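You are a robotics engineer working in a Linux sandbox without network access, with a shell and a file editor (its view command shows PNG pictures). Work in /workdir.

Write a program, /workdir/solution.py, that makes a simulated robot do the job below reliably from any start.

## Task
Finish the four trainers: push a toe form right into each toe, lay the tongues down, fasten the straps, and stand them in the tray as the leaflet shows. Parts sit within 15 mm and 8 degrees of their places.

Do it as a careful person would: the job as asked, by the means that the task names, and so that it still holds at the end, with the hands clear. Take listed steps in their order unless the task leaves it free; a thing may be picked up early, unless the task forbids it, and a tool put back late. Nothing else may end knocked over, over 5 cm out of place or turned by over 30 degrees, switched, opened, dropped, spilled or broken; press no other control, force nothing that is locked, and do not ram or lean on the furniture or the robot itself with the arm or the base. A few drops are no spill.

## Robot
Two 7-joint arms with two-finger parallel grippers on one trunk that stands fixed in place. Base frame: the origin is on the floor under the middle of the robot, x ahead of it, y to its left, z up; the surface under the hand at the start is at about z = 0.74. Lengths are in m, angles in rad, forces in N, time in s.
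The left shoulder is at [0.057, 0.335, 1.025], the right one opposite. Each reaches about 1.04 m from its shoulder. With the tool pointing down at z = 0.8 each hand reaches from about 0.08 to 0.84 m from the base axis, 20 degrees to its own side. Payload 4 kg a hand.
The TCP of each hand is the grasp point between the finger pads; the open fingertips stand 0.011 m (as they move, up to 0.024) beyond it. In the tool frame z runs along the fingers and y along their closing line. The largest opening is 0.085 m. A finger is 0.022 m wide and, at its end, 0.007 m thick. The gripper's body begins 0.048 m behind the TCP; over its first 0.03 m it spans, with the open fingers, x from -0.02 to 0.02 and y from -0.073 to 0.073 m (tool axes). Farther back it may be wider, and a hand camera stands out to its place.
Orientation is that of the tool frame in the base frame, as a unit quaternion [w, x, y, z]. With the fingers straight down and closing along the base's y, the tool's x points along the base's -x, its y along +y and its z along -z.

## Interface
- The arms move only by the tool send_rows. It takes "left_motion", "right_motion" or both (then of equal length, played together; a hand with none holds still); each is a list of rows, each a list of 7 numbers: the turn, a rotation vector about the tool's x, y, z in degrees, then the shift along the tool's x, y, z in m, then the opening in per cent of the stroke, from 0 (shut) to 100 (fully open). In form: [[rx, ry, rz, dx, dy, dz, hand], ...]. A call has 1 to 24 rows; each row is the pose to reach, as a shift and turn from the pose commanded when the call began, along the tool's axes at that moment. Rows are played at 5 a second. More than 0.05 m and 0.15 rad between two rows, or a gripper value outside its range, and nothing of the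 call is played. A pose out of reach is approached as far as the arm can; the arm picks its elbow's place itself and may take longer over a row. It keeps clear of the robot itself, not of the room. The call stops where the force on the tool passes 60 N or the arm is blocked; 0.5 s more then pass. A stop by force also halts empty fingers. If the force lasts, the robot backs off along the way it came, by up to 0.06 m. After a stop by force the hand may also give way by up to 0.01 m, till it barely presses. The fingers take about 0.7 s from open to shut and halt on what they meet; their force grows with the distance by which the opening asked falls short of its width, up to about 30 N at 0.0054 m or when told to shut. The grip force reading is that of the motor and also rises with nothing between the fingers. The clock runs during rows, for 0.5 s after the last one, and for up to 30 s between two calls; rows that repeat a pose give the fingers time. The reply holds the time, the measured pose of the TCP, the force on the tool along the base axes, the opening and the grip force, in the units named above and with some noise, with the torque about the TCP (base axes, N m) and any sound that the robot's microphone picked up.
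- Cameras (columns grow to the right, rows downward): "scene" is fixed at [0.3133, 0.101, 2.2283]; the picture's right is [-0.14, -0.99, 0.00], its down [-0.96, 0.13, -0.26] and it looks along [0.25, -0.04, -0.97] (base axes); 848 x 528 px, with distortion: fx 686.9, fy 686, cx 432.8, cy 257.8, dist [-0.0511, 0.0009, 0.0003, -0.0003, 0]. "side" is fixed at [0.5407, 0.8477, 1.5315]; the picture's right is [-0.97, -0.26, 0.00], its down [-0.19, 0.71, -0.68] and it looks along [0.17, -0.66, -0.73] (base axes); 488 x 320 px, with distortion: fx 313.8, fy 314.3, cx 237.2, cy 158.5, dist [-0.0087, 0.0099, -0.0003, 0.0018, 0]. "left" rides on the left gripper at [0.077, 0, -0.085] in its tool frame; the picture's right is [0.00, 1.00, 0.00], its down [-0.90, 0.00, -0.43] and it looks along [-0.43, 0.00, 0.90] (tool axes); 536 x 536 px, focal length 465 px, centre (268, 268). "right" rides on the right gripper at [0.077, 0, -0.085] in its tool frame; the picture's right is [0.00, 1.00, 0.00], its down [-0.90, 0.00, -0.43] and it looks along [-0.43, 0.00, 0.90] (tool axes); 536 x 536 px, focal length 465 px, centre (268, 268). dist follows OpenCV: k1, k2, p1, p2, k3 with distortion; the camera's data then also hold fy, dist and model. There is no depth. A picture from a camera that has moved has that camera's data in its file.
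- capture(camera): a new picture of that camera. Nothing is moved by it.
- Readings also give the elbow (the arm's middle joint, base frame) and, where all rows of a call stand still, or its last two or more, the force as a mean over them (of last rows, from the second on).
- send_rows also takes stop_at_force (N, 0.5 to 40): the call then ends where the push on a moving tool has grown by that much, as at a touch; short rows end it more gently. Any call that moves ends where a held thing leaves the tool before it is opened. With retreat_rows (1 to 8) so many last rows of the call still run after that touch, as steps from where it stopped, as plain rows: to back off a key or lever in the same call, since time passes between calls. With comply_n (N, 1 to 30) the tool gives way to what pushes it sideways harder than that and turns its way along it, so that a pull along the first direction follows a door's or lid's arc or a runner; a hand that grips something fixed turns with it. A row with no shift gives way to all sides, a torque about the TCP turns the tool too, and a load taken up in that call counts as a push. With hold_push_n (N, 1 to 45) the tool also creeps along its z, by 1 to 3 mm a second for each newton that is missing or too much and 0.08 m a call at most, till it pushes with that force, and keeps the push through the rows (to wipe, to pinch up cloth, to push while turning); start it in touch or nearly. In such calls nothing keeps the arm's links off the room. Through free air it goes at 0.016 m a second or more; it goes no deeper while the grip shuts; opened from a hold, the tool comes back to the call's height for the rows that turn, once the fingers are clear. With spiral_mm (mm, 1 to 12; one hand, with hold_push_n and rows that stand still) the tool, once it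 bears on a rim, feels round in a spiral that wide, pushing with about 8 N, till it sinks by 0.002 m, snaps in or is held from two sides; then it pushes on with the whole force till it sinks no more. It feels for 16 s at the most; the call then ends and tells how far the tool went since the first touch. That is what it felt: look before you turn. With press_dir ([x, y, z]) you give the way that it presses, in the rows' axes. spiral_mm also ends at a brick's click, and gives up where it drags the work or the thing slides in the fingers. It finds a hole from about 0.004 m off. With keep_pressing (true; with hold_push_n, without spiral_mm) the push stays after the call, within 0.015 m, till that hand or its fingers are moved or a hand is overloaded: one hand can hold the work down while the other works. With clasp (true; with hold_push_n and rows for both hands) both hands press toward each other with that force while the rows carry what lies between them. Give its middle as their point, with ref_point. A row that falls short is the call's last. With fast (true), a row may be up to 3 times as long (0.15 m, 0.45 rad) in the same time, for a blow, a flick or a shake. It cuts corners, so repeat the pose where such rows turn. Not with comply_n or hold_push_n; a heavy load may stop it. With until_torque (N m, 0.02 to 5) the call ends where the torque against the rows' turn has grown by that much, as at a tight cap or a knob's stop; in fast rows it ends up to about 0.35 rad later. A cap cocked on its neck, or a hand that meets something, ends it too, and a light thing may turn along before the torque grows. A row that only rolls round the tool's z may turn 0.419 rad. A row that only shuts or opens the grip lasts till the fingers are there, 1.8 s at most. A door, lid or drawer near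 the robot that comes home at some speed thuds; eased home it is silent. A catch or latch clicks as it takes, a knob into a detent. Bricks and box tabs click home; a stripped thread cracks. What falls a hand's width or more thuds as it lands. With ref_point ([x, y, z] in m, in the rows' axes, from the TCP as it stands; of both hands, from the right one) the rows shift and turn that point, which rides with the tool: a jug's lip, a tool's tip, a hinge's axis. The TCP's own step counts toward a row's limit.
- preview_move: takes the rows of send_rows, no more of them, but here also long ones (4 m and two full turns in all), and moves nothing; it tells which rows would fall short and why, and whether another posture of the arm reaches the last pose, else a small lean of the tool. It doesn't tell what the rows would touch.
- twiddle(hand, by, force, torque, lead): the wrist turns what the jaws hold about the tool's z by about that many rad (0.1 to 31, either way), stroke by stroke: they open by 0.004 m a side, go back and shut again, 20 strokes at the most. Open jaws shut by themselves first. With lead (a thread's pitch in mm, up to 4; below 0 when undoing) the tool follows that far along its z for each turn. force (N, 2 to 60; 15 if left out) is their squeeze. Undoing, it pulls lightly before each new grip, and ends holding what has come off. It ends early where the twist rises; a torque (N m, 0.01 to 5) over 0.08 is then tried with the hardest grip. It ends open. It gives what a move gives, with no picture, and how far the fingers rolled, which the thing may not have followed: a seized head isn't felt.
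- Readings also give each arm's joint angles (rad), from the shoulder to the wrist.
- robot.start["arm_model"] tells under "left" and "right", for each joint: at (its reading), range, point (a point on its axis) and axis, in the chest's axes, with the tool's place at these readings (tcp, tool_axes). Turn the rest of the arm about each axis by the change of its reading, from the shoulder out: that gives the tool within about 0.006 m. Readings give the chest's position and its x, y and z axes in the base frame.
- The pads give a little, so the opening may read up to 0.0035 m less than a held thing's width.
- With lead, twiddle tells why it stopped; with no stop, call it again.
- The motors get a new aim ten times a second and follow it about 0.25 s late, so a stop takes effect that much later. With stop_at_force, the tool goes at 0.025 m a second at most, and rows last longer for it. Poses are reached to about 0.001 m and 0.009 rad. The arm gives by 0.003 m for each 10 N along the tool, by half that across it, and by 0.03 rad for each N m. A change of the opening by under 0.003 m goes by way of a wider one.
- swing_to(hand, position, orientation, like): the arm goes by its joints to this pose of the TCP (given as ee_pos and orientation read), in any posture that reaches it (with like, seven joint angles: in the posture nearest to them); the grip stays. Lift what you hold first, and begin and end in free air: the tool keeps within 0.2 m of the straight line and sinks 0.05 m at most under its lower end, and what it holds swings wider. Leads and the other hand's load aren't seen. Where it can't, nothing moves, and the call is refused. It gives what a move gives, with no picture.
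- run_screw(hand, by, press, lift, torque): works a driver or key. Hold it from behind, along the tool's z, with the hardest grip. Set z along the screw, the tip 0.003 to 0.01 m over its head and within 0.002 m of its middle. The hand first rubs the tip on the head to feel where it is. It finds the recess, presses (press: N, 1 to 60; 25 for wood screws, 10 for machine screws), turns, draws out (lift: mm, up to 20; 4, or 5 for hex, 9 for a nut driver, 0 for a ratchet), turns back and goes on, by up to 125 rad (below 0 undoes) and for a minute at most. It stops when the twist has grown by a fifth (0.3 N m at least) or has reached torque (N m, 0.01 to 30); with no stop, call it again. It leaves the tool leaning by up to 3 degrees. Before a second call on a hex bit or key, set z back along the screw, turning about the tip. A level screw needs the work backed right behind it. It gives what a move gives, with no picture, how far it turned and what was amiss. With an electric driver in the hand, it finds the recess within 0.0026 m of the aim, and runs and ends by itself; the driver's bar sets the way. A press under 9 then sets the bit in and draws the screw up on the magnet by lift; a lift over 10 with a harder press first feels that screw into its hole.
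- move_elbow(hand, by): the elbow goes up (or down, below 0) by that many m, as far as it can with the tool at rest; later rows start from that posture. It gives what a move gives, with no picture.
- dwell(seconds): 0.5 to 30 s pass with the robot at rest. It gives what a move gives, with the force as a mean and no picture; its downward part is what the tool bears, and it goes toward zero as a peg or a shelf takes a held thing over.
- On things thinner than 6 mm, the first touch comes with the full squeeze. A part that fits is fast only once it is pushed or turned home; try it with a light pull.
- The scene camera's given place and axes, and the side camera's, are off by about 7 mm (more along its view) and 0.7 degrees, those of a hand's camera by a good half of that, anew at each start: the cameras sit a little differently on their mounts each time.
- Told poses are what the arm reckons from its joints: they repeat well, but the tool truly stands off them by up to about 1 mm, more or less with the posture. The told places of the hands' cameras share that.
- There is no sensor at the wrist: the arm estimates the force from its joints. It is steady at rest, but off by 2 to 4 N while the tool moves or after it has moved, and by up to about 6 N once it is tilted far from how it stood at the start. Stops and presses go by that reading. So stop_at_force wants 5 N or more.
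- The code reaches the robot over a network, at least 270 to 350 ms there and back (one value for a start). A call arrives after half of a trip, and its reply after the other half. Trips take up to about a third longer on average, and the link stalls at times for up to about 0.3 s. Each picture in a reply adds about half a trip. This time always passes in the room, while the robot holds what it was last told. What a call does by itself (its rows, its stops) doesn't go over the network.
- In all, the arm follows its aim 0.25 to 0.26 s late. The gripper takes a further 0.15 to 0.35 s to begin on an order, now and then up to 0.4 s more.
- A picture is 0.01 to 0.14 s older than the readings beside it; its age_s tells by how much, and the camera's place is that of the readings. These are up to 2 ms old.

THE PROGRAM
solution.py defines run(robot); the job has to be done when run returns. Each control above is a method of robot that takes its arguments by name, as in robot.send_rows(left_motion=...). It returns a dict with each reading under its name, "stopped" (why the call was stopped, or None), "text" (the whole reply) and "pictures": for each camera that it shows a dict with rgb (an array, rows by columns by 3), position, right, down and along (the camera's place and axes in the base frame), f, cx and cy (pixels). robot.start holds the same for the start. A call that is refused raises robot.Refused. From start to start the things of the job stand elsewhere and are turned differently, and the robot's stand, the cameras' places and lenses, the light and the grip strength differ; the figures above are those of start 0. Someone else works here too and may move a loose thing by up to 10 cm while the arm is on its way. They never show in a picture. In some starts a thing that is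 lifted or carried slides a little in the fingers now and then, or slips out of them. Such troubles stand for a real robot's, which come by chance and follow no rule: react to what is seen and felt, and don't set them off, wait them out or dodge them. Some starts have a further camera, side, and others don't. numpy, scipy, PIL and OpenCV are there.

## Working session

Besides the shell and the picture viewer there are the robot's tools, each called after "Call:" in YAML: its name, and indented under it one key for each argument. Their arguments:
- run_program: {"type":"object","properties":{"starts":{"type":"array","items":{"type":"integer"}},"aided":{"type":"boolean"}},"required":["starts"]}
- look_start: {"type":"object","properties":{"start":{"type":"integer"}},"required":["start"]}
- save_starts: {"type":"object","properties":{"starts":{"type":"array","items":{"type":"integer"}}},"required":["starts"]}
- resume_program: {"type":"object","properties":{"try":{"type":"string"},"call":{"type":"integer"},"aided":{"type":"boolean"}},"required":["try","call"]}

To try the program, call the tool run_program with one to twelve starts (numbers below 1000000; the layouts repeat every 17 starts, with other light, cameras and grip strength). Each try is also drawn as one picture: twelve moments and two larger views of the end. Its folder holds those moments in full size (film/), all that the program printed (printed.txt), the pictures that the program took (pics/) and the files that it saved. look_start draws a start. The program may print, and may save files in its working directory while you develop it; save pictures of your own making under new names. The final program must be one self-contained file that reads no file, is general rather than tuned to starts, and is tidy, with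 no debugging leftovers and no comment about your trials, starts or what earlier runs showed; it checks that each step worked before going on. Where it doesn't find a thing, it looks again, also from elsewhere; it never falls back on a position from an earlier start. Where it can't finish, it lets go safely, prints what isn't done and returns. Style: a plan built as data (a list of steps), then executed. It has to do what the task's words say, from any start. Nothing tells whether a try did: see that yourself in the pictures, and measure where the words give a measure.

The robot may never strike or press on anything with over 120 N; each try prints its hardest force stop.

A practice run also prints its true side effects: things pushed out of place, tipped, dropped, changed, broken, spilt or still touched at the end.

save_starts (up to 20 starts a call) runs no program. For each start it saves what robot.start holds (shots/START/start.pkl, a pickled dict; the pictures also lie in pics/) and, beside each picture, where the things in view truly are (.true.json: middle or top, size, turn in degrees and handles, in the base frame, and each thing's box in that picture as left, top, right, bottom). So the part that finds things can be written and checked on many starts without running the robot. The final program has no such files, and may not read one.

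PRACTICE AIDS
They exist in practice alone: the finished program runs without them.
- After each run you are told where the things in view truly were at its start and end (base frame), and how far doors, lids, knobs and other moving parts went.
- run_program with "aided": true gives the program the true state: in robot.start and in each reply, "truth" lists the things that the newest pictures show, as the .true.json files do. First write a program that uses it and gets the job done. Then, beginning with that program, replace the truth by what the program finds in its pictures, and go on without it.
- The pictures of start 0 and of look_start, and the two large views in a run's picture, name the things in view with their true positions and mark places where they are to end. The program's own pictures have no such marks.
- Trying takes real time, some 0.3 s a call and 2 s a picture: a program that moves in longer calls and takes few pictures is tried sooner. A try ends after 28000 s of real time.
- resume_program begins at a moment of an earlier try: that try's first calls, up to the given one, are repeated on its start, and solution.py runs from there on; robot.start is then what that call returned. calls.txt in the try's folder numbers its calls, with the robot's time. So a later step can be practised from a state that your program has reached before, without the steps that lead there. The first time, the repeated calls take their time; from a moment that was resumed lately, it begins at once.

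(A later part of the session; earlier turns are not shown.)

```bash
cd /workdir && cat src/7_*.py src/8_*.py
```

```text
# ------------------------------------------------------------------- what is on the table

# The leaflet's order of the bays, from the left as seen from the heel side.
BAY_ORDER = [("blue", -1), ("blue", 1), ("green", -1), ("green", 1)]
LEAST_LIKENESS = {Shoe: 0.62, Form: 0.70, Tray: 0.72}


class Bench:
    """Where the things are believed to be. Forms that are in a shoe or a hand are not listed."""

    def __init__(self):
        self.table = self.tray = self.leaflet = None
        self.shoes, self.forms = [], []
        self.missing = set()  # things that were not where they were last seen

    def things(self, *but):
        return [thing for thing in (*self.shoes, *self.forms, self.tray, self.leaflet)
                if thing and thing not in but and thing not in self.missing]

    def loose(self, *but):
        return self.things(self.tray, self.leaflet, *but)

    def planner(self, *but):
        return Planner(self.table, self.things(*but))

    def discover(self, pictures):
        """Add what these pictures show and is not known yet. True once everything is found."""
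        self.table = find_table(pictures)
        for picture in pictures:
            known = {(shoe.colour, shoe.side) for shoe in self.shoes}
            for shoe in find_shoes(picture, [Shoe(None, *kind) for kind in BAY_ORDER], self.shoes):
                if (shoe.colour, shoe.side) not in known:
                    known.add((shoe.colour, shoe.side))
                    self.shoes.append(shoe)
        self.tray = self.tray or find_tray(pictures, self.shoes)
        for picture in pictures:
            self.forms += [form for form in find_forms(picture, self.tray, self.loose())
                           if self.table.bears(form.pose[None, :2, 3])]
        if self.tray:
            self.leaflet = find_leaflet(pictures, self.table, self.things(self.leaflet))
        return len(self.shoes) == len(BAY_ORDER) <= len(self.forms) and bool(self.tray)

    def track(self, picture, held):
        """Bring the things that a picture shows up to date, and return them."""
        seen = []
        for thing in (*self.loose(), self.tray):
            mask = picture.besides(self.loose(thing) + held)
            if picture.in_view(thing, picture.free if thing is self.tray else mask) < 0.6:
                continue
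            fitted = fit(thing, [(picture, mask)], 0.032 if thing is self.tray else 0.004)[1]
            if likeness(fitted, picture, mask) > LEAST_LIKENESS[type(thing)]:
                thing.pose = fitted.pose
                self.missing.discard(thing)
                seen.append(thing)
            else:
                self.missing.add(thing)
        return seen + self.rediscover(picture, held)

    def rediscover(self, picture, held):
        seen = []
        for thing in filter(self.missing.__contains__, (*self.shoes, *self.forms, self.tray)):
            others = self.loose() + held
            if isinstance(thing, Shoe):
                found = find_shoes(picture, [thing], others)
            elif isinstance(thing, Form):
                found = find_forms(picture, self.tray, others)
            else:
                found = list(filter(None, [find_tray([picture], others)]))
                found += [Tray(tray.pose @ level(0, 0, 180)) for tray in found]
            if found:
                thing.pose = min(found, key=lambda new: np.dot(apart(new.pose, thing.pose),
                                                               (1, 0.001))).pose
                self.missing.discard(thing)
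                seen.append(thing)
        return seen


# ---------------------------------------------------------------------------------- the work

def require(chosen, what):
    if not chosen:
        raise Setback(f"found no way to {what}")
    return chosen


class Worker:
    def __init__(self, robot):
        self.hands = [Hand(robot, side) for side in HANDS]
        self.tries, self.seats = Counter(), {}
        self.bench = Bench()
        self.bench.table = Table(0.0, *(hand.arm.shoulder[1] * 1.4 for hand in self.hands[::-1]))

    # Getting about

    def rise(self, hand):
        goal = self.bench.planner().raised(hand, hand.asked_pose, Leg([], hand.gap, load=hand.load))
        rise = goal[2, 3] - hand.pose[2, 3]
        if rise > 0.01:
            hand.must_move([over(hand, hand.asked_pose, rise), goal], 0.02)

    def travel(self, hand, goal, posture):
        planner = self.bench.planner()
        self.rise(hand)
        if planner.swing_is_clear(hand, posture) and hand.swing(goal, posture):
            return
        resting = planner.posture_for(hand, hand.rest, [])[1]
        if not (planner.swing_is_clear(hand, resting) and hand.swing(hand.rest, resting)):
            hand.must_move([pose(hand.rest[:3, 3], hand.asked_pose[:3, :3])])
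            hand.swing(hand.rest, resting)
        if not (planner.swing_is_clear(hand, posture) and hand.swing(goal, posture)):
            hand.must_move([goal])

    def retire(self, hand):
        if math.dist(hand.pose[:3, 3], hand.rest[:3, 3]) > 0.02:
            self.travel(hand, hand.rest, self.bench.planner().posture_for(hand, hand.rest, [])[1])

    def begin(self, chosen, what):
        """Take the hand to the start of a motion, with the other hand out of its way."""
        hand = require(chosen, what).hand
        for other in self.hands:
            if other is not hand:
                self.retire(other)
        if not hand.load:
            self.rise(hand)
            hand.set_gap(chosen.legs[0].gap)
        if hand.load and (way := self.bench.planner().low_way(chosen)):
            hand.must_move(way)
        else:
            self.travel(hand, chosen.entry, chosen.posture)
        return hand, [leg.goals for leg in chosen.legs]

    def best(self, family, thing, *details, hands=None):
        return self.bench.planner(thing).best(
            option for hand in hands or self.hands for option in family(hand, thing, *details))

    # Looking

    def face(self, spot, height, hands=None, yaws=None):
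        holding = [hand for hand in self.hands if hand.load]
        options = [replace(option, cost=option.cost + 2 * abs(spot[1] - hand.pose[1, 3]))
                   for hand in hands or holding or self.hands
                   for option in looks(hand, np.asarray(spot), height, self.bench.table, yaws)]
        return self.begin(self.bench.planner().best(options), "look there")[0]

    def survey_views(self, thorough):
        """(hand, spot, yaws); views that are turned against each other tie down a camera's mount."""
        for hand in self.hands:
            y = hand.arm.shoulder[1]
            views = [(0.76, 0.1, None), (0.78, y + 0.1, None), (0.72, y, None),
                     (0.70, 1.3 * y + 0.06, [math.copysign(60, y)]),
                     (0.72, 0.5 * y + 0.04, [math.copysign(30, -y)])]
            if thorough:
                views = [(0.95, y - 0.1, None), (0.95, y + 0.25, None), (0.65, y + 0.3, None),
                         (0.62, y - 0.1, None)]
            yield from ((hand, (*spot, TABLE_Z), yaws) for *spot, yaws in views)

    def survey(self):
        """Calibrate the hand cameras and find the table and everything on it."""
        shots = []
        for thorough in (False, True):
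            for hand, spot, yaws in self.survey_views(thorough):
                with suppress(Setback):
                    shots.append((hand, self.face(spot, 0.55, [hand], yaws).capture()))
            for hand in self.hands:
                hand.mount = calibrate_mount([shot for by, shot in shots if by is hand])
            if self.bench.discover([Picture(shot, by.mount, FULL_GAP) for by, shot in shots]):
                break
        if not self.bench.tray:
            raise Setback("the tray was not found")
        self.read_label()

    def read_label(self):
        """Turn the tray's frame round if the wall that faces the robot bears no label."""
        tray = self.bench.tray
        for distance in (0.30, 0.25, 0.35):
            hand = self.begin(self.bench.planner().best(
                option for hand in self.hands for option in label_looks(hand, tray, distance)),
                "read the tray's label")[0]
            contrast = label_contrast(hand.picture(), tray)
            if contrast and not 1.12 < contrast < 1.35:
                break
        if not contrast:
            raise Setback("the tray's wall could not be seen")
        if contrast < 1.22:
            tray.pose = tray.pose @ level(0, 0, 180)

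    def show(self, spot, height):
        hand = self.face(spot, height)
        picture = hand.picture()
        return picture, self.bench.track(picture, hand.held())

    def search(self, thing):
        """Look for a thing round where it was, then over the whole table."""
        spots = {spot for thorough in (False, True)
                 for _, spot, yaws in self.survey_views(thorough) if not yaws}
        spots = sorted(spots, key=lambda spot: math.dist(spot, thing.pose[:3, 3]))
        if not any(thing in self.show(spot, 0.52)[1] for spot in [thing.pose[:3, 3], *spots]):
            self.bench.missing.discard(thing)
            if thing in self.bench.forms:
                self.bench.forms.remove(thing)
            raise Setback(f"the {thing} is nowhere to be seen")

    def look_at(self, thing):
        """A picture from right over a thing, with all poses brought up to date."""
        x, z, height = {Form: (0, 20, 0.34), Shoe: (-30, 55, 0.39), Tray: (0, 15, 0.55)}[type(thing)]
        for _ in range(3):
            for lost in list(self.bench.missing):
                if lost in self.bench.missing:
                    self.search(lost)
            before = thing.pose
            picture, seen = self.show(carry(before, mm(x, 0, z)), height)
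            if thing not in seen:
                self.bench.missing.add(thing)
            elif apart(before, thing.pose)[0] < 0.03:
                return picture
        raise Setback(f"lost sight of the {thing}")

    def inspect(self, shoe):
        """See how far the work on a shoe has come; a laid tongue hides the form."""
        picture = self.look_at(shoe)
        shoe.tongue_down, shoe.strapped = closures(picture, shoe)
        if shoe.seat and not shoe.tongue_down:
            shoe.seat = form_seat(picture, shoe)

    def glance(self, hand, thing):
        """Make sure from close by that a thing is still where the hand is heading for it."""
        picture = hand.picture()
        mask = picture.besides(self.bench.loose(thing) + hand.held())
        if picture.in_view(thing, mask) > 0.15:
            best = fit(thing, [(picture, mask)], 0.004, 0.001)[0]
            if picture.score(thing, mask) <= max(0.72 * best, 0):
                raise Setback(f"the {thing} is not where it was")

    # Holding things

    def let_go(self, hand, opening):
        """Open the fingers; returns the thing, now believed to stand right below."""
        (thing,), hand.load = hand.held(), None
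        hand.set_gap(max(hand.gap + 0.01, opening))
        floor = TRAY_FLOOR if self.bench.tray.holds(thing.pose[:3, 3]) else 0
        resting = level(*thing.pose[:2, 3], heading(thing.pose), TABLE_Z + floor)
        if isinstance(thing, Form):
            self.bench.forms.append(thing)
        else:
            thing = next(shoe for shoe in self.bench.shoes if str(shoe) == str(thing))
        thing.pose = resting
        return thing

    def recover(self):
        """After a setback: put down gently what the hands still hold and bring them up."""
        for hand in self.hands:
            if hand.load:
                hand.move([hand.asked_pose] * 3)
            if isinstance(hand.load, Form) and hand.feels_something():
                with suppress(Setback):
                    planner = self.bench.planner()
                    self.set_form_down(planner.best(
                        set_downs(hand, hand.load, hand.gap, self.tray_spots(planner, hand))))
            if hand.load:
                if hand.feels_something():
                    drop = hand.held()[0].cloud()[:, 2].min() - TABLE_Z
                    hand.move([shifted(hand.asked_pose, z=-drop)], 0.005, touch=6)
                self.bench.missing.add(self.let_go(hand, 0))
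            with suppress(Setback):
                self.rise(hand)

    # Toe forms

    def pick_form(self, form, chosen):
        hand, (hover, down, lift, *_) = self.begin(chosen, "pick up a toe form")
        hand.must_move(hover)
        self.glance(hand, form)
        if not hand.move(down, 0.005, touch=8) and hand.pose[2, 3] > down[-1][2, 3] + 0.004:
            raise Setback("the fingers came down on something")
        hand.take(form, chosen.purpose)
        self.bench.forms.remove(form)
        hand.feel_hold()
        hand.must_move(lift, 0.012)
        hand.feel_hold()

    def set_form_down(self, chosen):
        hand, (hover, down, away, leave) = self.begin(chosen, "set the toe form down")
        hand.must_move(hover)
        hand.feel_hold()
        hand.move(down, 0.005, touch=6)
        self.let_go(hand, chosen.legs[2].gap)
        hand.must_move(away[1:], 0.012)
        hand.must_move(leave)

    def tray_spots(self, planner, user):
        """Free places in the tray for a form; cheap where the user can take it from behind."""
        spots = []
        for bay, x, yaw in itertools.product(range(4), (-0.05, 0, 0.05), range(0, 360, 15)):
            form = Form(self.bench.tray.bay(bay) @ level(x, 0, yaw))
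            if planner.room_for(form.cloud()) > 0.006:
                pick = planner.best(picks(user, form, LEAD_GRIPS[:1]))
                spots.append((pick.cost if pick else 7 + 10 * (form.pose[0, 3] - 0.6), form.pose))
        return spots

    def stage_form(self, form, user):
        """Move a form into the tray, turned for a better grip. False if it cannot be gripped."""
        planner = self.bench.planner(form)
        spots = self.tray_spots(planner, user)
        options = (option for hand in self.hands for option in picks(hand, form, CARRY_GRIPS))
        pairs = [(pick, planner.best(set_downs(pick.hand, pick.legs[-1].load, WAIST, spots)))
                 for pick in itertools.islice(planner.ranked(options), 12)]
        pairs = [(pick, down) for pick, down in pairs if down]
        if not pairs:
            return False
        pick, down = min(pairs, key=lambda pair: 2 * pair[0].cost + pair[1].cost)
        self.pick_form(form, pick)
        self.set_form_down(down)
        return True

    def plan_nudge(self, form):
        """The push that leaves a form best to grip, even if it should fall a little short."""
        planner = self.bench.planner(form)
        hand = min(self.hands, key=lambda hand: math.dist(hand.arm.shoulder, form.pose[:3, 3]))

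        def stretch(frame):
            return min(math.dist(hand.arm.shoulder, wrist)
                       for wrist in carry(frame, mm((200, 0, 250), (-200, 0, 250))))

        def prospect(frame):
            pick = planner.best(picks(hand, Form(frame), CARRY_GRIPS))
            return min(pick.cost, 8) if pick else 10

        options = []
        for spot, trail in sorted(slides(form), key=lambda slide: stretch(slide[1][-1])):
            swept = np.vstack([carry(frame, Form.surface * 0.9) for frame in trail[1:]])
            if (len(options) < 12 and planner.room_for(swept) > 0.001 and self.bench.table.bears(swept)
                    and (push := planner.best(nudges(hand, spot, trail)))):
                cost = 30 * stretch(trail[-1]) + 0.7 * prospect(trail[-1]) + 0.4 * prospect(trail[-3])
                options.append(replace(push, cost=0.5 * push.cost + cost))
        return min(options, key=lambda option: option.cost, default=None)

    def nudge_form(self, form, chosen):
        hand, (hover, down, push, away, leave) = self.begin(chosen, "get at a toe form")
        hand.must_move(hover)
        self.glance(hand, form)
        hand.must_move(down, 0.005, touch=8)
        if hand.move(push, 0.005, touch=8):
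            form.pose = chosen.purpose
            hand.must_move(away, 0.012)
            hand.must_move(leave)

    def fetch_form(self, hand, grips):
        """Get a form into the hand with one of the grips, turning or moving it first if need be."""
        def effort(form):
            planner = self.bench.planner(form)
            if planner.best(picks(hand, form, grips)):
                return self.tries[form] - 6
            if self.bench.tray.holds(form.pose[:3, 3]):
                return self.tries[form] - 4
            pick = planner.best(picks(hand, form, CARRY_GRIPS))
            other_side = abs(form.pose[1, 3] - hand.arm.shoulder[1]) > 0.35
            return self.tries[form] + (pick.cost / 4 if pick else 2) + 5 * other_side

        for _ in range(10):
            if not self.bench.forms:
                self.bench.forms.append(Form(self.bench.tray.pose))
                self.bench.missing.update(self.bench.forms)
            form = min(self.bench.forms, key=effort)
            self.tries[form] += 1
            self.look_at(form)
            pick = self.best(picks, form, grips, hands=[hand])
            if pick:
                return self.pick_form(form, pick)
            if not self.stage_form(form, hand):
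                nudge = self.plan_nudge(form)
                if nudge:
                    self.nudge_form(form, nudge)
        raise Setback("got no toe form into the hand")

    def put_form_in(self, shoe):
        hand = require(self.best(insertions, shoe, NOMINAL_HOLD), f"reach into the {shoe}").hand
        self.fetch_form(hand, [grip for grip in LEAD_GRIPS if self.best(
            insertions, shoe, Form(inverse(grip.tool)), hands=[hand])])
        shoe.seat = Seat()
        planned, chosen = hand.load.pose, self.best(insertions, shoe, hand.load, hands=[hand])
        _, (hover, lodge, *_) = self.begin(chosen, f"reach into the {shoe}")
        hand.must_move(hover[:1])
        self.glance(hand, shoe)
        hand.must_move(hover[1:], 0.012)
        hand.feel_hold()
        lodge = lodge @ planned @ inverse(hand.load.pose)
        if not hand.move(lodge, 0.005, touch=8) and hand.pose[2, 3] > lodge[0][2, 3] + 0.008:
            hand.move(hover[::-1], 0.008)
            raise Setback(f"the form did not go into the {shoe}")
        hand.load = None
        self.work_fork(hand, chosen.legs[2:5])

    def work_fork(self, hand, legs):
        for leg, touch in zip(legs, (None, 12, None)):
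            hand.set_gap(leg.gap)
            hand.move(leg.goals, 0.005 if touch else 0.008, touch)
        self.rise(hand)

    def ease_form(self, shoe):
        chosen = self.best(form_easings, shoe)
        hand = self.begin(chosen, f"reach into the {shoe}")[0]
        self.glance(hand, shoe)
        self.work_fork(hand, chosen.legs)

    # Work on a shoe

    def stroke(self, shoe, family, force, *details):
        chosen = self.best(family, shoe, *details)
        hand, (lead, stroke, away, _) = self.begin(chosen, f"work on the {shoe}")
        hand.must_move(lead)
        self.glance(hand, shoe)
        hand.move(stroke, 0.005, touch=force)
        if math.dist(hand.pose[:3, 3], stroke[-1][:3, 3]) < 0.015:
            hand.set_gap(chosen.legs[2].gap)
            hand.set_gap(chosen.legs[1].gap)
            hand.must_move(away, 0.02)
        self.rise(hand)

    def fill(self, shoe):
        """Bring the form one stage on, by another means if the last one gained nothing."""
        self.make_room(shoe)
        seat, before = shoe.seat, self.seats.get(shoe)
        stalled = seat and before and seat.standing == before.standing and (
            seat.shortfall >= before.shortfall - 4)
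        self.seats[shoe], self.tries[shoe] = seat, self.tries[shoe] + 1 if stalled else 0
        if not seat:
            return self.put_form_in(shoe)
        push = partial(self.stroke, shoe, form_pushes, 12, seat)
        press = partial(self.stroke, shoe, form_presses, 9, seat)
        edge = partial(self.stroke, shoe, heel_strokes, 9)
        if seat.standing:
            means = [partial(self.ease_form, shoe), push]
        elif seat.shortfall > 55 or seat.shortfall > 46 and abs(seat.skew) > 7:
            means = [edge, edge, push]
        elif seat.shortfall > 46:
            means = [push, edge]
        else:
            means = [press, push] if 4.5 < seat.shortfall < 15 else [push, press]
        return means[self.tries[shoe] % len(means)]()

    def lay_tongue(self, shoe):
        self.make_room(shoe)
        self.stroke(shoe, tongue_strokes, 7)
        shoe.tongue_down = True

    def fasten_strap(self, shoe):
        self.make_room(shoe)
        self.stroke(shoe, strap_strokes, 9)
        shoe.strapped = True

    # Moving shoes

    def move_shoe(self, shoe, chosen):
        hand, (hover, down, lift, way, lower, away, leave) = self.begin(chosen, f"move the {shoe}")
        grip = chosen.purpose[0]
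        hand.must_move(hover)
        self.glance(hand, shoe)
        hand.must_move(down, 0.005, touch=12)
        hand.take(shoe, grip)
        for goals, step in ((lift, 0.012), (way + lower[:1], 0.015)):
            hand.feel_hold()
            hand.must_move(goals, step)
        hand.feel_hold()
        hand.move([shifted(lower[-1], z=-0.002)], 0.005, touch=7)
        self.let_go(hand, grip.opening)
        hand.must_move(away[1:], 0.012)
        hand.must_move(leave)

    def work_cost(self, planner, shoe):
        """The cost of the work that is left to do on a shoe where it stands."""
        families = [] if shoe.seat else [partial(insertions, load=NOMINAL_HOLD)]
        families += [] if shoe.filled else [heel_strokes, form_pushes, form_presses]
        families += [] if shoe.tongue_down else [tongue_strokes]
        families += [] if shoe.strapped else [
            lambda hand, at: strap_strokes(hand, replace(at, tongue_down=True))]
        families += [lambda hand, at: shoe_moves(hand, replace(at, tongue_down=True, strapped=True),
                                                 at.pose, SHOE_GRIPS, [0.04])]
        worst = 0
        for family in families:
            chosen = planner.best(option for hand in self.hands for option in family(hand, shoe))
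            if not chosen:
                return math.inf
            worst = max(worst, chosen.cost)
        return worst

    def make_room(self, shoe):
        """Slide a shoe to a place nearby if the work cannot be done where it stands."""
        planner = self.bench.planner(shoe)
        if math.isfinite(self.work_cost(planner, shoe)):
            return
        yaw = heading(shoe.pose)
        changes = sorted((math.hypot(x, y, straighten * yaw) / 40, x, y, straighten)
                         for x in range(-120, 61, 20) for y in range(-90, 91, 15)
                         for straighten in (0, 0.5, 1))
        moves = []
        for cost, x, y, straighten in changes:
            there = replace(shoe, pose=level(*(shoe.pose[:2, 3] + mm(x, y)), yaw * (1 - straighten),
                                             TABLE_Z))
            if planner.room_for(there.cloud()) < 0.006 or not self.bench.table.bears(there.cloud()):
                continue
            cost += self.work_cost(planner, there)
            if math.isfinite(cost):
                move = (self.best(shoe_moves, shoe, there.pose, SHOE_GRIPS, (0.008, 0.04))
                        or self.best(shoe_moves, shoe, there.pose, COLLAR_GRIPS, (0,)))
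                moves += [(cost + move.cost, move)] if move else []
            if len(moves) == 15:
                break
        self.move_shoe(shoe, min(moves, key=lambda entry: entry[0], default=(0, None))[1])
        self.look_at(shoe)

    def bay_of(self, shoe):
        return self.bench.tray.bay(BAY_ORDER.index((shoe.colour, shoe.side)))

    def stands_in_bay(self, shoe):
        distance, angle = apart(shoe.pose, self.bay_of(shoe))
        return distance < 0.008 and angle < 4

    def plan_carry(self, shoe):
        """The move into the shoe's bay, or into another bay from which that one can be reached."""
        planner, goal = self.bench.planner(shoe), self.bay_of(shoe)

        def move(start, end):
            return planner.best(option for hand in self.hands for option in shoe_moves(
                hand, replace(shoe, pose=start), end, SHOE_GRIPS, (0.04, 0.125)))

        direct = move(shoe.pose, goal)
        if direct:
            return direct
        stops = [self.bench.tray.bay(bay) @ level(0, 0, yaw) for bay in range(4) for yaw in (0, 180)]
        relays = [(first.cost + second.cost, first) for stop in stops
                  if planner.room_for(replace(shoe, pose=shifted(stop, z=0.03)).cloud()) > 0
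                  and (first := move(shoe.pose, stop)) and (second := move(stop, goal))]
        return min(relays, key=lambda entry: entry[0], default=(0, None))[1]

    def put_in_tray(self, shoe):
        self.look_at(self.bench.tray)
        self.move_shoe(shoe, self.plan_carry(shoe))
```

```bash
cd /workdir && cat src/9_*.py; cat dev/build.sh dev/p.sh dev/d.sh; cat dev/log.py
```

```text
# ---------------------------------------------------------------------------------- the plan

@dataclass
class Step:
    words: str
    shoe: Shoe
    act: object
    is_done: object


def make_plan(worker):
    """The task's steps in its order, each for all the shoes, and a last look at every shoe."""
    shoes = sorted(worker.bench.shoes, key=lambda shoe: -shoe.pose[1, 3])

    def stretch(shoe):
        hand = min(worker.hands, key=lambda hand: math.dist(hand.arm.shoulder, shoe.pose[:3, 3]))
        return math.dist(hand.arm.shoulder, worker.bay_of(shoe)[:3, 3])

    stages = [("toe form in the {}", shoes, worker.fill, lambda shoe: shoe.filled),
              ("tongue of the {} down", shoes, worker.lay_tongue, lambda shoe: shoe.tongue_down),
              ("strap of the {} fastened", shoes, worker.fasten_strap, lambda shoe: shoe.strapped),
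              ("{} in its bay", sorted(shoes, key=stretch, reverse=True), worker.put_in_tray,
               worker.stands_in_bay)]
    work = [Step(words.format(shoe), shoe, act, is_done)
            for words, order, act, is_done in stages for shoe in order]
    last_checks = [step for shoe in shoes for step in work[len(shoes):] if step.shoe is shoe]
    return work + last_checks


def carry_out(worker, step, rounds=12):
    """Look, act and look again till the step is seen to be done."""
    for left in range(rounds, -1, -1):
        try:
            worker.inspect(step.shoe)
            if step.is_done(step.shoe):
                return True
            if left:
                step.act(step.shoe)
        except Setback as setback:
            print(f"{step.words}: {setback}")
            worker.recover()
    return False


def run(robot):
    worker = Worker(robot)
    try:
        worker.survey()
        given_up = set()
        for step in make_plan(worker):
            if step.shoe not in given_up and not carry_out(worker, step):
                given_up.add(step.shoe)
                print(f"not done: {step.words}, and what comes after it for that trainer")
    except Setback as setback:
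        print(f"not done: the whole job, since {setback}")
    for hand in worker.hands:
        with suppress(Setback):
            worker.retire(hand)
#!/bin/bash
# build.sh [log] : concatenates src/ into solution.py, with the development logging if asked
cd /workdir; cat src/*.py > solution.py; for x in "$@"; do cat dev/$x.py >> solution.py; done; python3 -c "import ast;ast.parse(open('solution.py').read())" && wc -l solution.py
#!/bin/bash
# p.sh run [from] [to]
cut -c1-400 /workdir/runs/$1/printed.txt | sed 's/the force on the tool changed by as much as was asked; the commanded pose now lies on the row.s line, as far along as the tool got/TOUCH/; s/; the commanded pose is now the measured one//; s/ trainer//g; s/send_rows stopped in //; s/ z0.740 tilt0//' | grep -v '^ *\.*$' | sed -z 's/\n *state/ =/g' | sed -n "${2:-1},${3:-\$}p" | cut -c1-200
#!/bin/bash
# d.sh run from to : detail lines
awk -v a=$2 -v b=$3 '{n=substr($1,2)+0; if(n>=a&&n<=b) print}' /workdir/runs/$1/detail.txt | sed -E 's/ trainer \([^)]*\)//; s/ z0.740 tilt0//; s/ +/ /g; s/\. / /g; s/\.\]/]/g'


# ======================= development logging (not part of the solution) =======================
import pickle as _pk, copy as _cp, time as _tm, traceback as _tb, sys as _sys
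class _Spy:
    def __init__(s, r): s.r = r; s.start = r.start; s.Refused = r.Refused; s.n = 0; s.t = 0; s.truth = []; s.prev = {}; s.worker = None; s.hold = (None,); s.setbacks = 0
    def __getattr__(s, name):
        f = getattr(s.r, name)
        def call(**kw):
            s.n += 1
            try: rep = f(**kw)
            except s.r.Refused as e:
                print(f'   #{s.n} REFUSED {name} {e}'); raise
            s.t = rep.get('t', s.t)
            if rep.get('truth'): s.truth = rep['truth']; s.watch()
            odd = [l for l in rep['text'].split('\n') if l and not l.startswith(('left_', 'right_', 'chest', 't:', 'stops so')) and 'joints allow' not in l]
            if name != 'capture' and (odd or rep['stopped']):
                h = kw.get('hand') or ('left' if 'left_motion' in kw else 'right')
                print(f'   #{s.n} {name}', ' | '.join(odd)[:260], rep[h + '_contact_force'])
            if name != 'capture' and s.worker and s.truth and hasattr(s.worker, 'bench'):
                try: s.detail(name, kw, rep)
                except Exception as e: print('LOG', repr(e))
            if name == 'capture':
                w = s.worker; h = [h for h in w.hands if h.side == kw['camera']][0]
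                stack = [f.name for f in _tb.extract_stack()][::-1]
                tag = '<'.join(n for n in stack[1:stack.index('run')] if n not in ('capture', 'picture', 'call', 'show', 'wrapper', '<listcomp>', '<genexpr>'))
                dump = lambda t: (type(t).__name__, {k: v for k, v in vars(t).items() if k != 'seat'})
                _pk.dump(dict(tag=tag, t=s.t, shot={k: v for k, v in rep['pictures'][h.side].items() if k != 'rgb'}, side=h.side, mount=h.mount, gap=h.gap, load=dump(h.load) if h.load else None, things=[dump(t) for t in w.bench.things()], truth=s.truth), open(f'cap_{s.n:03d}.pkl', 'wb'))
            return rep
        return call
    def detail(s, name, kw, rep):
        side = kw.get('hand') or ('left' if 'left_motion' in kw else 'right'); h = [h for h in s.worker.hands if h.side == side][0]
        w, x, y, z = rep[side + '_orientation']; T = pose(rep[side + '_ee_pos'], Rotation.from_quat((x, y, z, w)).as_matrix())
        stack = [f for f in _tb.extract_stack() if hasattr(Worker, f.name)]
        out = f'#{s.n} t{s.t:.0f} {stack[-1].name}:{stack[-1].lineno} {side[0]} {np.round(T[:3,3],3)} g{1000*rep[side + "_finger_gap"]:.1f} F{rep[side + "_contact_force"]}'
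        near = sorted((t for t in s.truth if 'yaw' in t and t['name'] != 'pair tray'), key=lambda t: math.dist(t['centre'], T[:3, 3]))
        if h.load:
            want = 'toe form' if isinstance(h.load, Form) else str(h.load); P = T @ h.load.pose
            t = [t for t in near if t['name'] == want]
            if t:
                t = t[0]; off = np.round(1000 * carry(inverse(P), t['centre']) - (0, 0, 20 if want == 'toe form' else 53)); tilt = t['tilt'] - math.degrees(math.acos(min(1, P[2, 2])))
                out += f' inhand {off} dtilt {tilt:.0f} dyaw {wrapped(t["yaw"] + 90 - heading(P)):.0f}'
                key = np.r_[off, tilt / 2]
                if s.hold[0] is not h.load: s.hold = (h.load, np.zeros(4))
                if np.abs(key - s.hold[1]).max() > 4: print('      INHAND', out); s.hold = (h.load, key)
        shoe = [t for t in near if t['name'].endswith('trainer')]
        if shoe and math.dist(shoe[0]['centre'], T[:3, 3]) < 0.16:
            k = [k for k in s.worker.bench.shoes if str(k) == shoe[0]['name']]
            if k: out += ' | ' + s.about(k[0])
        open('detail.txt', 'a').write(out + '\n')
    def watch(s):
        k = 0
        for t in s.truth:
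            if 'yaw' not in t: continue
            key = t['name']
            if key == 'toe form':
                key += str(k); k += 1
                if sum(u['name'] == 'toe form' for u in s.truth) < 4: continue
            p = np.array(t['centre']); q = s.prev.get(key); s.prev[key] = p
            if q is not None and np.linalg.norm(p - q) > 0.006 and q[2] < 0.80 and p[2] < 0.80 and not any(h.load and math.dist(h.pose[:3, 3], q) < 0.07 for h in s.worker.hands):
                print(f'      #{s.n} TRUE MOVE {key} {q} -> {p} yaw {t["yaw"]} tilt {t["tilt"]}')
    def about(s, thing):
        name = {'form': 'toe form', 'tray': 'pair tray'}.get(str(thing), str(thing))
        out = f'{thing} ({thing.pose[0,3]:.3f},{thing.pose[1,3]:.3f},{heading(thing.pose):.0f})'
        ts = [t for t in s.truth if t['name'] == name]
        if not ts: return out
        t = min(ts, key=lambda t: math.dist(t['centre'][:2], thing.pose[:2, 3])); T = level(*t['centre'][:2], t['yaw'] + 90, 0.74)
        out += ' err(%.1f,%.1f,%.1f) z%.3f tilt%s' % (*(thing.pose[:2, 3] - T[:2, 3]) * 1000, wrapped(heading(thing.pose) - heading(T)), t['foot_top_z'][0], t['tilt'])
        if isinstance(thing, Shoe):
            out += ' T/S ' + str([k['now'] for part in ('tongue', 'strap') for k in s.truth if k['name'] == name[:-7] + part])
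            for f in s.truth:
                if f['name'] == 'toe form' and math.dist(f['centre'], t['centre']) < 0.075:
                    out += f" form {np.round(carry(inverse(T), f['centre']) * 1000)} t{f['tilt']} y{wrapped(f['yaw'] - t['yaw']):.0f}"
        return out
def _wrap(name, spy):
    f = getattr(Worker, name)
    def show(a):
        if isinstance(a, Motion):
            R = a.legs[0].goals[-1]; g = a.purpose[0] if isinstance(a.purpose, tuple) else a.purpose
            return f'[{a.hand.side} cost {a.cost:.1f} at {np.round(R[:3,3],3)} yaw {heading(R):.0f} tilt {math.degrees(math.acos(-R[2,2])):.0f} roll {math.degrees(math.asin(R[2,1])):.0f}]'
        return getattr(a, 'side', None) if isinstance(a, Hand) else getattr(a, '__name__', str(a))
    def wrapper(self, *a, **k):
        if name not in ('look_at', 'inspect'): print(f'#{spy.n} t{spy.t:.0f} {name}', *[show(x) for x in a if not isinstance(x, np.ndarray)])
        r = f(self, *a, **k)
        if name == 'look_at': print(f'  #{spy.n} saw', spy.about(a[0]))
        if name == 'inspect': print('       state', *(('None', 0) if not a[0].seat else ('UP', 0) if a[0].seat.standing else (a[0].seat.shortfall, a[0].seat.skew)), int(a[0].tongue_down), int(a[0].strapped))
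        if name == 'recover':
            spy.setbacks = spy.setbacks + 1
            if spy.setbacks > 14: raise RuntimeError('too many setbacks')
        return r
    setattr(Worker, name, wrapper)
_run = run
def run(robot):
    spy = _Spy(robot); init = Worker.__init__
    def spied(self, r): spy.worker = self; init(self, r)
    Worker.__init__ = spied
    for n in ('look_at', 'inspect', 'pick_form', 'set_form_down', 'nudge_form', 'put_form_in', 'stroke', 'ease_form', 'move_shoe', 'search', 'recover', 'read_label', 'right_shoe', 'right_form'):
        if hasattr(Worker, n): _wrap(n, spy)
    try: _run(spy)
    except Exception: print(_tb.format_exc())
    print('END', spy.n, 'calls', spy.t, 's; cpu', round(_tm.process_time()))
    print('\n' * 2490)
```

```bash
cd /workdir && dev/d.sh 028_start102 56 66; echo; dev/d.sh 028_start102 103 112; echo; dev/d.sh 028_start102 128 138; echo;  dev/d.sh 028_start125 220 230; echo; dev/d.sh 028_start124 33 48
```

```text
#56 t169 travel:1435 l [0.616 0.543 1.036] g48.8 F[1.3, 0.4, 0.2] inhand [ 1 -0 -0] dtilt 1 dyaw 0
#57 t170 put_form_in:1713 l [0.616 0.542 0.949] g48.8 F[-0.2, 0.7, -0.4] inhand [ 1 1 -0] dtilt -0 dyaw 0
#59 t172 put_form_in:1715 l [0.628 0.541 0.929] g48.8 F[0.1, 2.3, 0.7] inhand [ 1 0 -0] dtilt -0 dyaw 0 | blue right err(1.2,0.6,-0.8) T/S [60.0, 86.0]
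#60 t177 put_form_in:1718 l [0.66 0.54 0.863] g48.3 F[1.5, 0.2, -1.6] inhand [ 1 0 -2] dtilt 2 dyaw 0 | blue right err(1.2,-0.4,0.2) T/S [60.0, 86.1] form [-16 -0 98] t48 y1
#61 t179 work_fork:1726 l [0.66 0.539 0.863] g61.6 F[1.1, 0.5, -1.5] | blue right err(1.2,-0.4,0.2) T/S [60.0, 86.1] form [-16 -1 98] t48 y1
#62 t181 work_fork:1727 l [0.626 0.542 0.879] g61.6 F[0.7, 0.9, -0.7] | blue right err(1.2,-0.4,0.2) T/S [60.0, 86.1] form [-16 -1 98] t48 y1
#63 t183 work_fork:1726 l [0.626 0.542 0.879] g40.0 F[0.5, 0.5, -0.5] | blue right err(1.2,-0.4,0.2) T/S [60.0, 86.1] form [-15 -1 97] t48 y0
#64 t184 work_fork:1727 l [0.629 0.542 0.874] g41.6 F[0.8, 0.5, -1.1] | blue right err(1.2,-0.4,0.2) T/S [60.0, 86.2] form [-1 -1 76] t47 y0
#65 t187 work_fork:1727 l [0.634 0.542 0.85 ] g37.5 F[-1.0, 0.0, 2.9] | blue right err(1.2,-0.4,0.2) T/S [60.0, 86.2] form [-6 -2 56] t16 y0
#66 t188 work_fork:1726 l [0.634 0.542 0.849] g47.6 F[-0.7, 0.0, 3.1] | blue right err(1.2,-0.4,0.2) T/S [60.0, 86.2] form [-5 -2 56] t17 y0

#103 t271 begin:1458 l [0.58 0.388 0.945] g49.2 F[1.1, 0.1, 0.5] inhand [0 1 0] dtilt -0 dyaw 0
#104 t272 put_form_in:1713 l [0.58 0.388 0.946] g49.2 F[1.2, -0.1, 0.3] inhand [ 1 1 -0] dtilt 0 dyaw 0
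#106 t274 put_form_in:1715 l [0.592 0.389 0.925] g49.2 F[0.5, 0.0, -0.5] inhand [0 1 0] dtilt -0 dyaw 0 | blue left err(1.4,-0.6,-0.6) T/S [60.0, 67.1]
#107 t277 put_form_in:1718 l [0.614 0.39 0.893] g49.2 F[0.9, 0.3, -0.1] inhand [0 0 0] dtilt -1 dyaw 1 | blue left err(0.4,0.4,-0.6) T/S [59.9, 65.2]
#108 t279 put_form_in:1719 l [0.579 0.388 0.944] g49.2 F[1.9, 0.3, -0.9] inhand [0 1 0] dtilt -1 dyaw 1
#109 t281 recover:1584 l [0.579 0.388 0.944] g49.2 F[2.0, 0.5, -1.1] inhand [ 1 1 -0] dtilt -1 dyaw 1
#110 t287 begin:1458 l [0.588 0.022 0.817] g49.2 F[2.3, 1.6, 1.3] inhand [ 1 0 -0] dtilt 1 dyaw 0
#111 t288 set_form_down:1614 l [0.588 0.022 0.817] g49.2 F[2.3, 1.6, 0.3] inhand [1 0 0] dtilt 1 dyaw 0
#112 t290 set_form_down:1616 l [0.588 0.022 0.783] g49.2 F[0.9, -0.1, 2.9] inhand [1 0 0] dtilt -0 dyaw 0

#128 t327 pick_form:1606 l [0.585 0.024 0.782] g49.2 F[1.0, 0.3, 1.5]
#129 t329 pick_form:1609 l [0.584 0.024 0.832] g49.2 F[1.4, 1.1, -1.3] inhand [1 1 1] dtilt -0 dyaw 1
#130 t334 begin:1458 l [0.577 0.388 0.948] g49.2 F[0.7, -0.4, -0.5] inhand [1 0 0] dtilt -0 dyaw 1
#131 t335 put_form_in:1713 l [0.578 0.388 0.948] g49.2 F[0.9, -0.2, -0.7] inhand [1 0 0] dtilt -0 dyaw 1
#133 t336 put_form_in:1715 l [0.59 0.388 0.928] g49.2 F[0.6, 0.3, 0.2] inhand [ 1 -0 0] dtilt -0 dyaw 1 | blue left err(1.4,0.4,-0.6) T/S [59.9, 65.2]
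#134 t340 put_form_in:1718 l [0.617 0.39 0.886] g49.2 F[-0.1, -0.2, -1.0] inhand [1 0 1] dtilt -3 dyaw 0 | blue left err(-0.6,1.4,-1.6) T/S [59.9, 64.1] form [-26 2 123] t55 y-2
#135 t342 put_form_in:1719 l [0.578 0.387 0.948] g48.8 F[1.4, 0.6, -2.4] inhand [ 1 -0 0] dtilt -6 dyaw 0
#136 t344 recover:1584 l [0.578 0.388 0.948] g48.8 F[1.0, 0.5, -2.3] inhand [-0 1 0] dtilt -6 dyaw 0
#137 t350 begin:1458 l [0.589 0.026 0.815] g48.8 F[1.4, 1.0, -0.5] inhand [-0 0 1] dtilt 6 dyaw 1
#138 t351 set_form_down:1614 l [0.589 0.026 0.816] g48.8 F[1.3, 1.3, -0.7] inhand [-0 0 1] dtilt 6 dyaw 1

#220 t537 rise:1430 l [0.694 0.146 0.992] g48.7 F[-1.7, -0.9, 0.3] inhand [0 0 1] dtilt -0 dyaw -0
#221 t543 travel:1435 l [0.639 0.365 1.037] g48.7 F[-1.4, -2.3, -1.2] inhand [ 0 -1 -0] dtilt 0 dyaw -0
#222 t545 put_form_in:1713 l [0.639 0.364 0.948] g48.7 F[-1.9, -1.3, 0.4] inhand [ 0 -0 -0] dtilt 0 dyaw -0
#224 t547 put_form_in:1715 l [0.651 0.364 0.928] g48.7 F[-2.1, -3.6, 0.3] inhand [-0 -0 -0] dtilt 0 dyaw -0 | blue left err(0.7,-0.1,0.4) T/S [60.0, 59.1]
#225 t551 put_form_in:1718 l [0.687 0.364 0.871] g48.7 F[-1.8, -2.2, -2.3] inhand [-0 -0 1] dtilt -6 dyaw -1 | blue left err(-12.3,1.9,-4.6) T/S [60.0, 56.3] form [-29 4 109] t51 y-6
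#226 t554 put_form_in:1719 l [0.639 0.364 0.948] g48.5 F[-2.0, -1.7, 0.0] inhand [-1 -0 1] dtilt -13 dyaw -1
#227 t555 recover:1584 l [0.639 0.364 0.948] g48.5 F[-1.8, -2.2, 0.0] inhand [-2 -0 2] dtilt -13 dyaw -1
#228 t561 begin:1458 l [0.695 0.146 0.816] g48.5 F[-2.2, -2.2, 0.3] inhand [-1 -1 2] dtilt 12 dyaw -1
#229 t562 set_form_down:1614 l [0.695 0.146 0.816] g48.5 F[-1.9, -2.4, 0.0] inhand [-1 -1 1] dtilt 12 dyaw -1
#230 t565 set_form_down:1616 l [0.696 0.146 0.783] g48.5 F[-2.4, -0.1, 2.0] inhand [-0 -0 -1] dtilt -0 dyaw -1

#34 t111 pick_form:1604 l [0.962 0.512 0.777] g68.4 F[1.1, 0.6, -1.8]
#35 t113 pick_form:1606 l [0.962 0.513 0.778] g48.8 F[1.3, 0.6, -2.1]
#36 t115 pick_form:1609 l [0.962 0.512 0.827] g47.2 F[2.1, 0.0, -1.9] inhand [-1 0 -3] dtilt -0 dyaw -0
#37 t121 begin:1458 l [0.622 0.49 0.949] g46.4 F[-0.6, 1.0, -0.3] inhand [ 3 0 -4] dtilt 4 dyaw -0
#38 t122 put_form_in:1713 l [0.623 0.49 0.949] g46.4 F[-0.6, 1.4, -0.5] inhand [ 2 0 -3] dtilt 4 dyaw -0
#40 t124 put_form_in:1715 l [0.635 0.49 0.93 ] g46.4 F[0.2, 0.4, 0.2] inhand [ 2 -0 -3] dtilt 4 dyaw -0 | blue right err(1.0,0.7,-0.5) T/S [60.0, 86.0]
#41 t128 put_form_in:1718 l [0.677 0.49 0.862] g44.5 F[1.2, 0.1, -0.3] inhand [-3 -2 -7] dtilt 13 dyaw 1 | blue right err(1.0,0.7,-0.5) T/S [60.0, 86.1] form [-18 -0 96] t70 y1
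#42 t130 work_fork:1726 l [0.677 0.489 0.862] g61.2 F[0.8, -0.2, 0.1] | blue right err(1.0,0.7,-0.5) T/S [60.0, 86.1] form [-17 -0 96] t70 y1
#43 t132 work_fork:1727 l [0.63 0.489 0.878] g61.2 F[1.2, 2.4, 0.1] | blue right err(1.0,0.7,-0.5) T/S [60.0, 86.1] form [-17 -0 96] t70 y1
#44 t135 work_fork:1726 l [0.63 0.489 0.878] g47.5 F[1.8, 2.8, -0.2] | blue right err(1.0,0.7,-0.5) T/S [60.0, 86.1] form [-17 1 95] t69 y1
#45 t137 work_fork:1727 l [0.638 0.489 0.867] g47.2 F[0.4, 1.5, 2.6] | blue right err(1.0,0.7,-0.5) T/S [60.0, 86.2] form [-10 1 83] t70 y1
#46 t139 work_fork:1726 l [0.637 0.489 0.866] g48.4 F[0.9, 1.3, 0.8] | blue right err(1.0,0.7,-0.5) T/S [60.0, 86.2] form [-10 -0 83] t70 y1
#47 t140 work_fork:1727 l [0.626 0.49 0.886] g48.1 F[0.9, 1.2, -0.6] | blue right err(1.0,0.7,-0.5) T/S [60.0, 86.2] form [-10 -0 83] t70 y1
#48 t142 rise:1430 l [0.626 0.491 0.977] g48.1 F[1.4, 1.9, -1.0]
```

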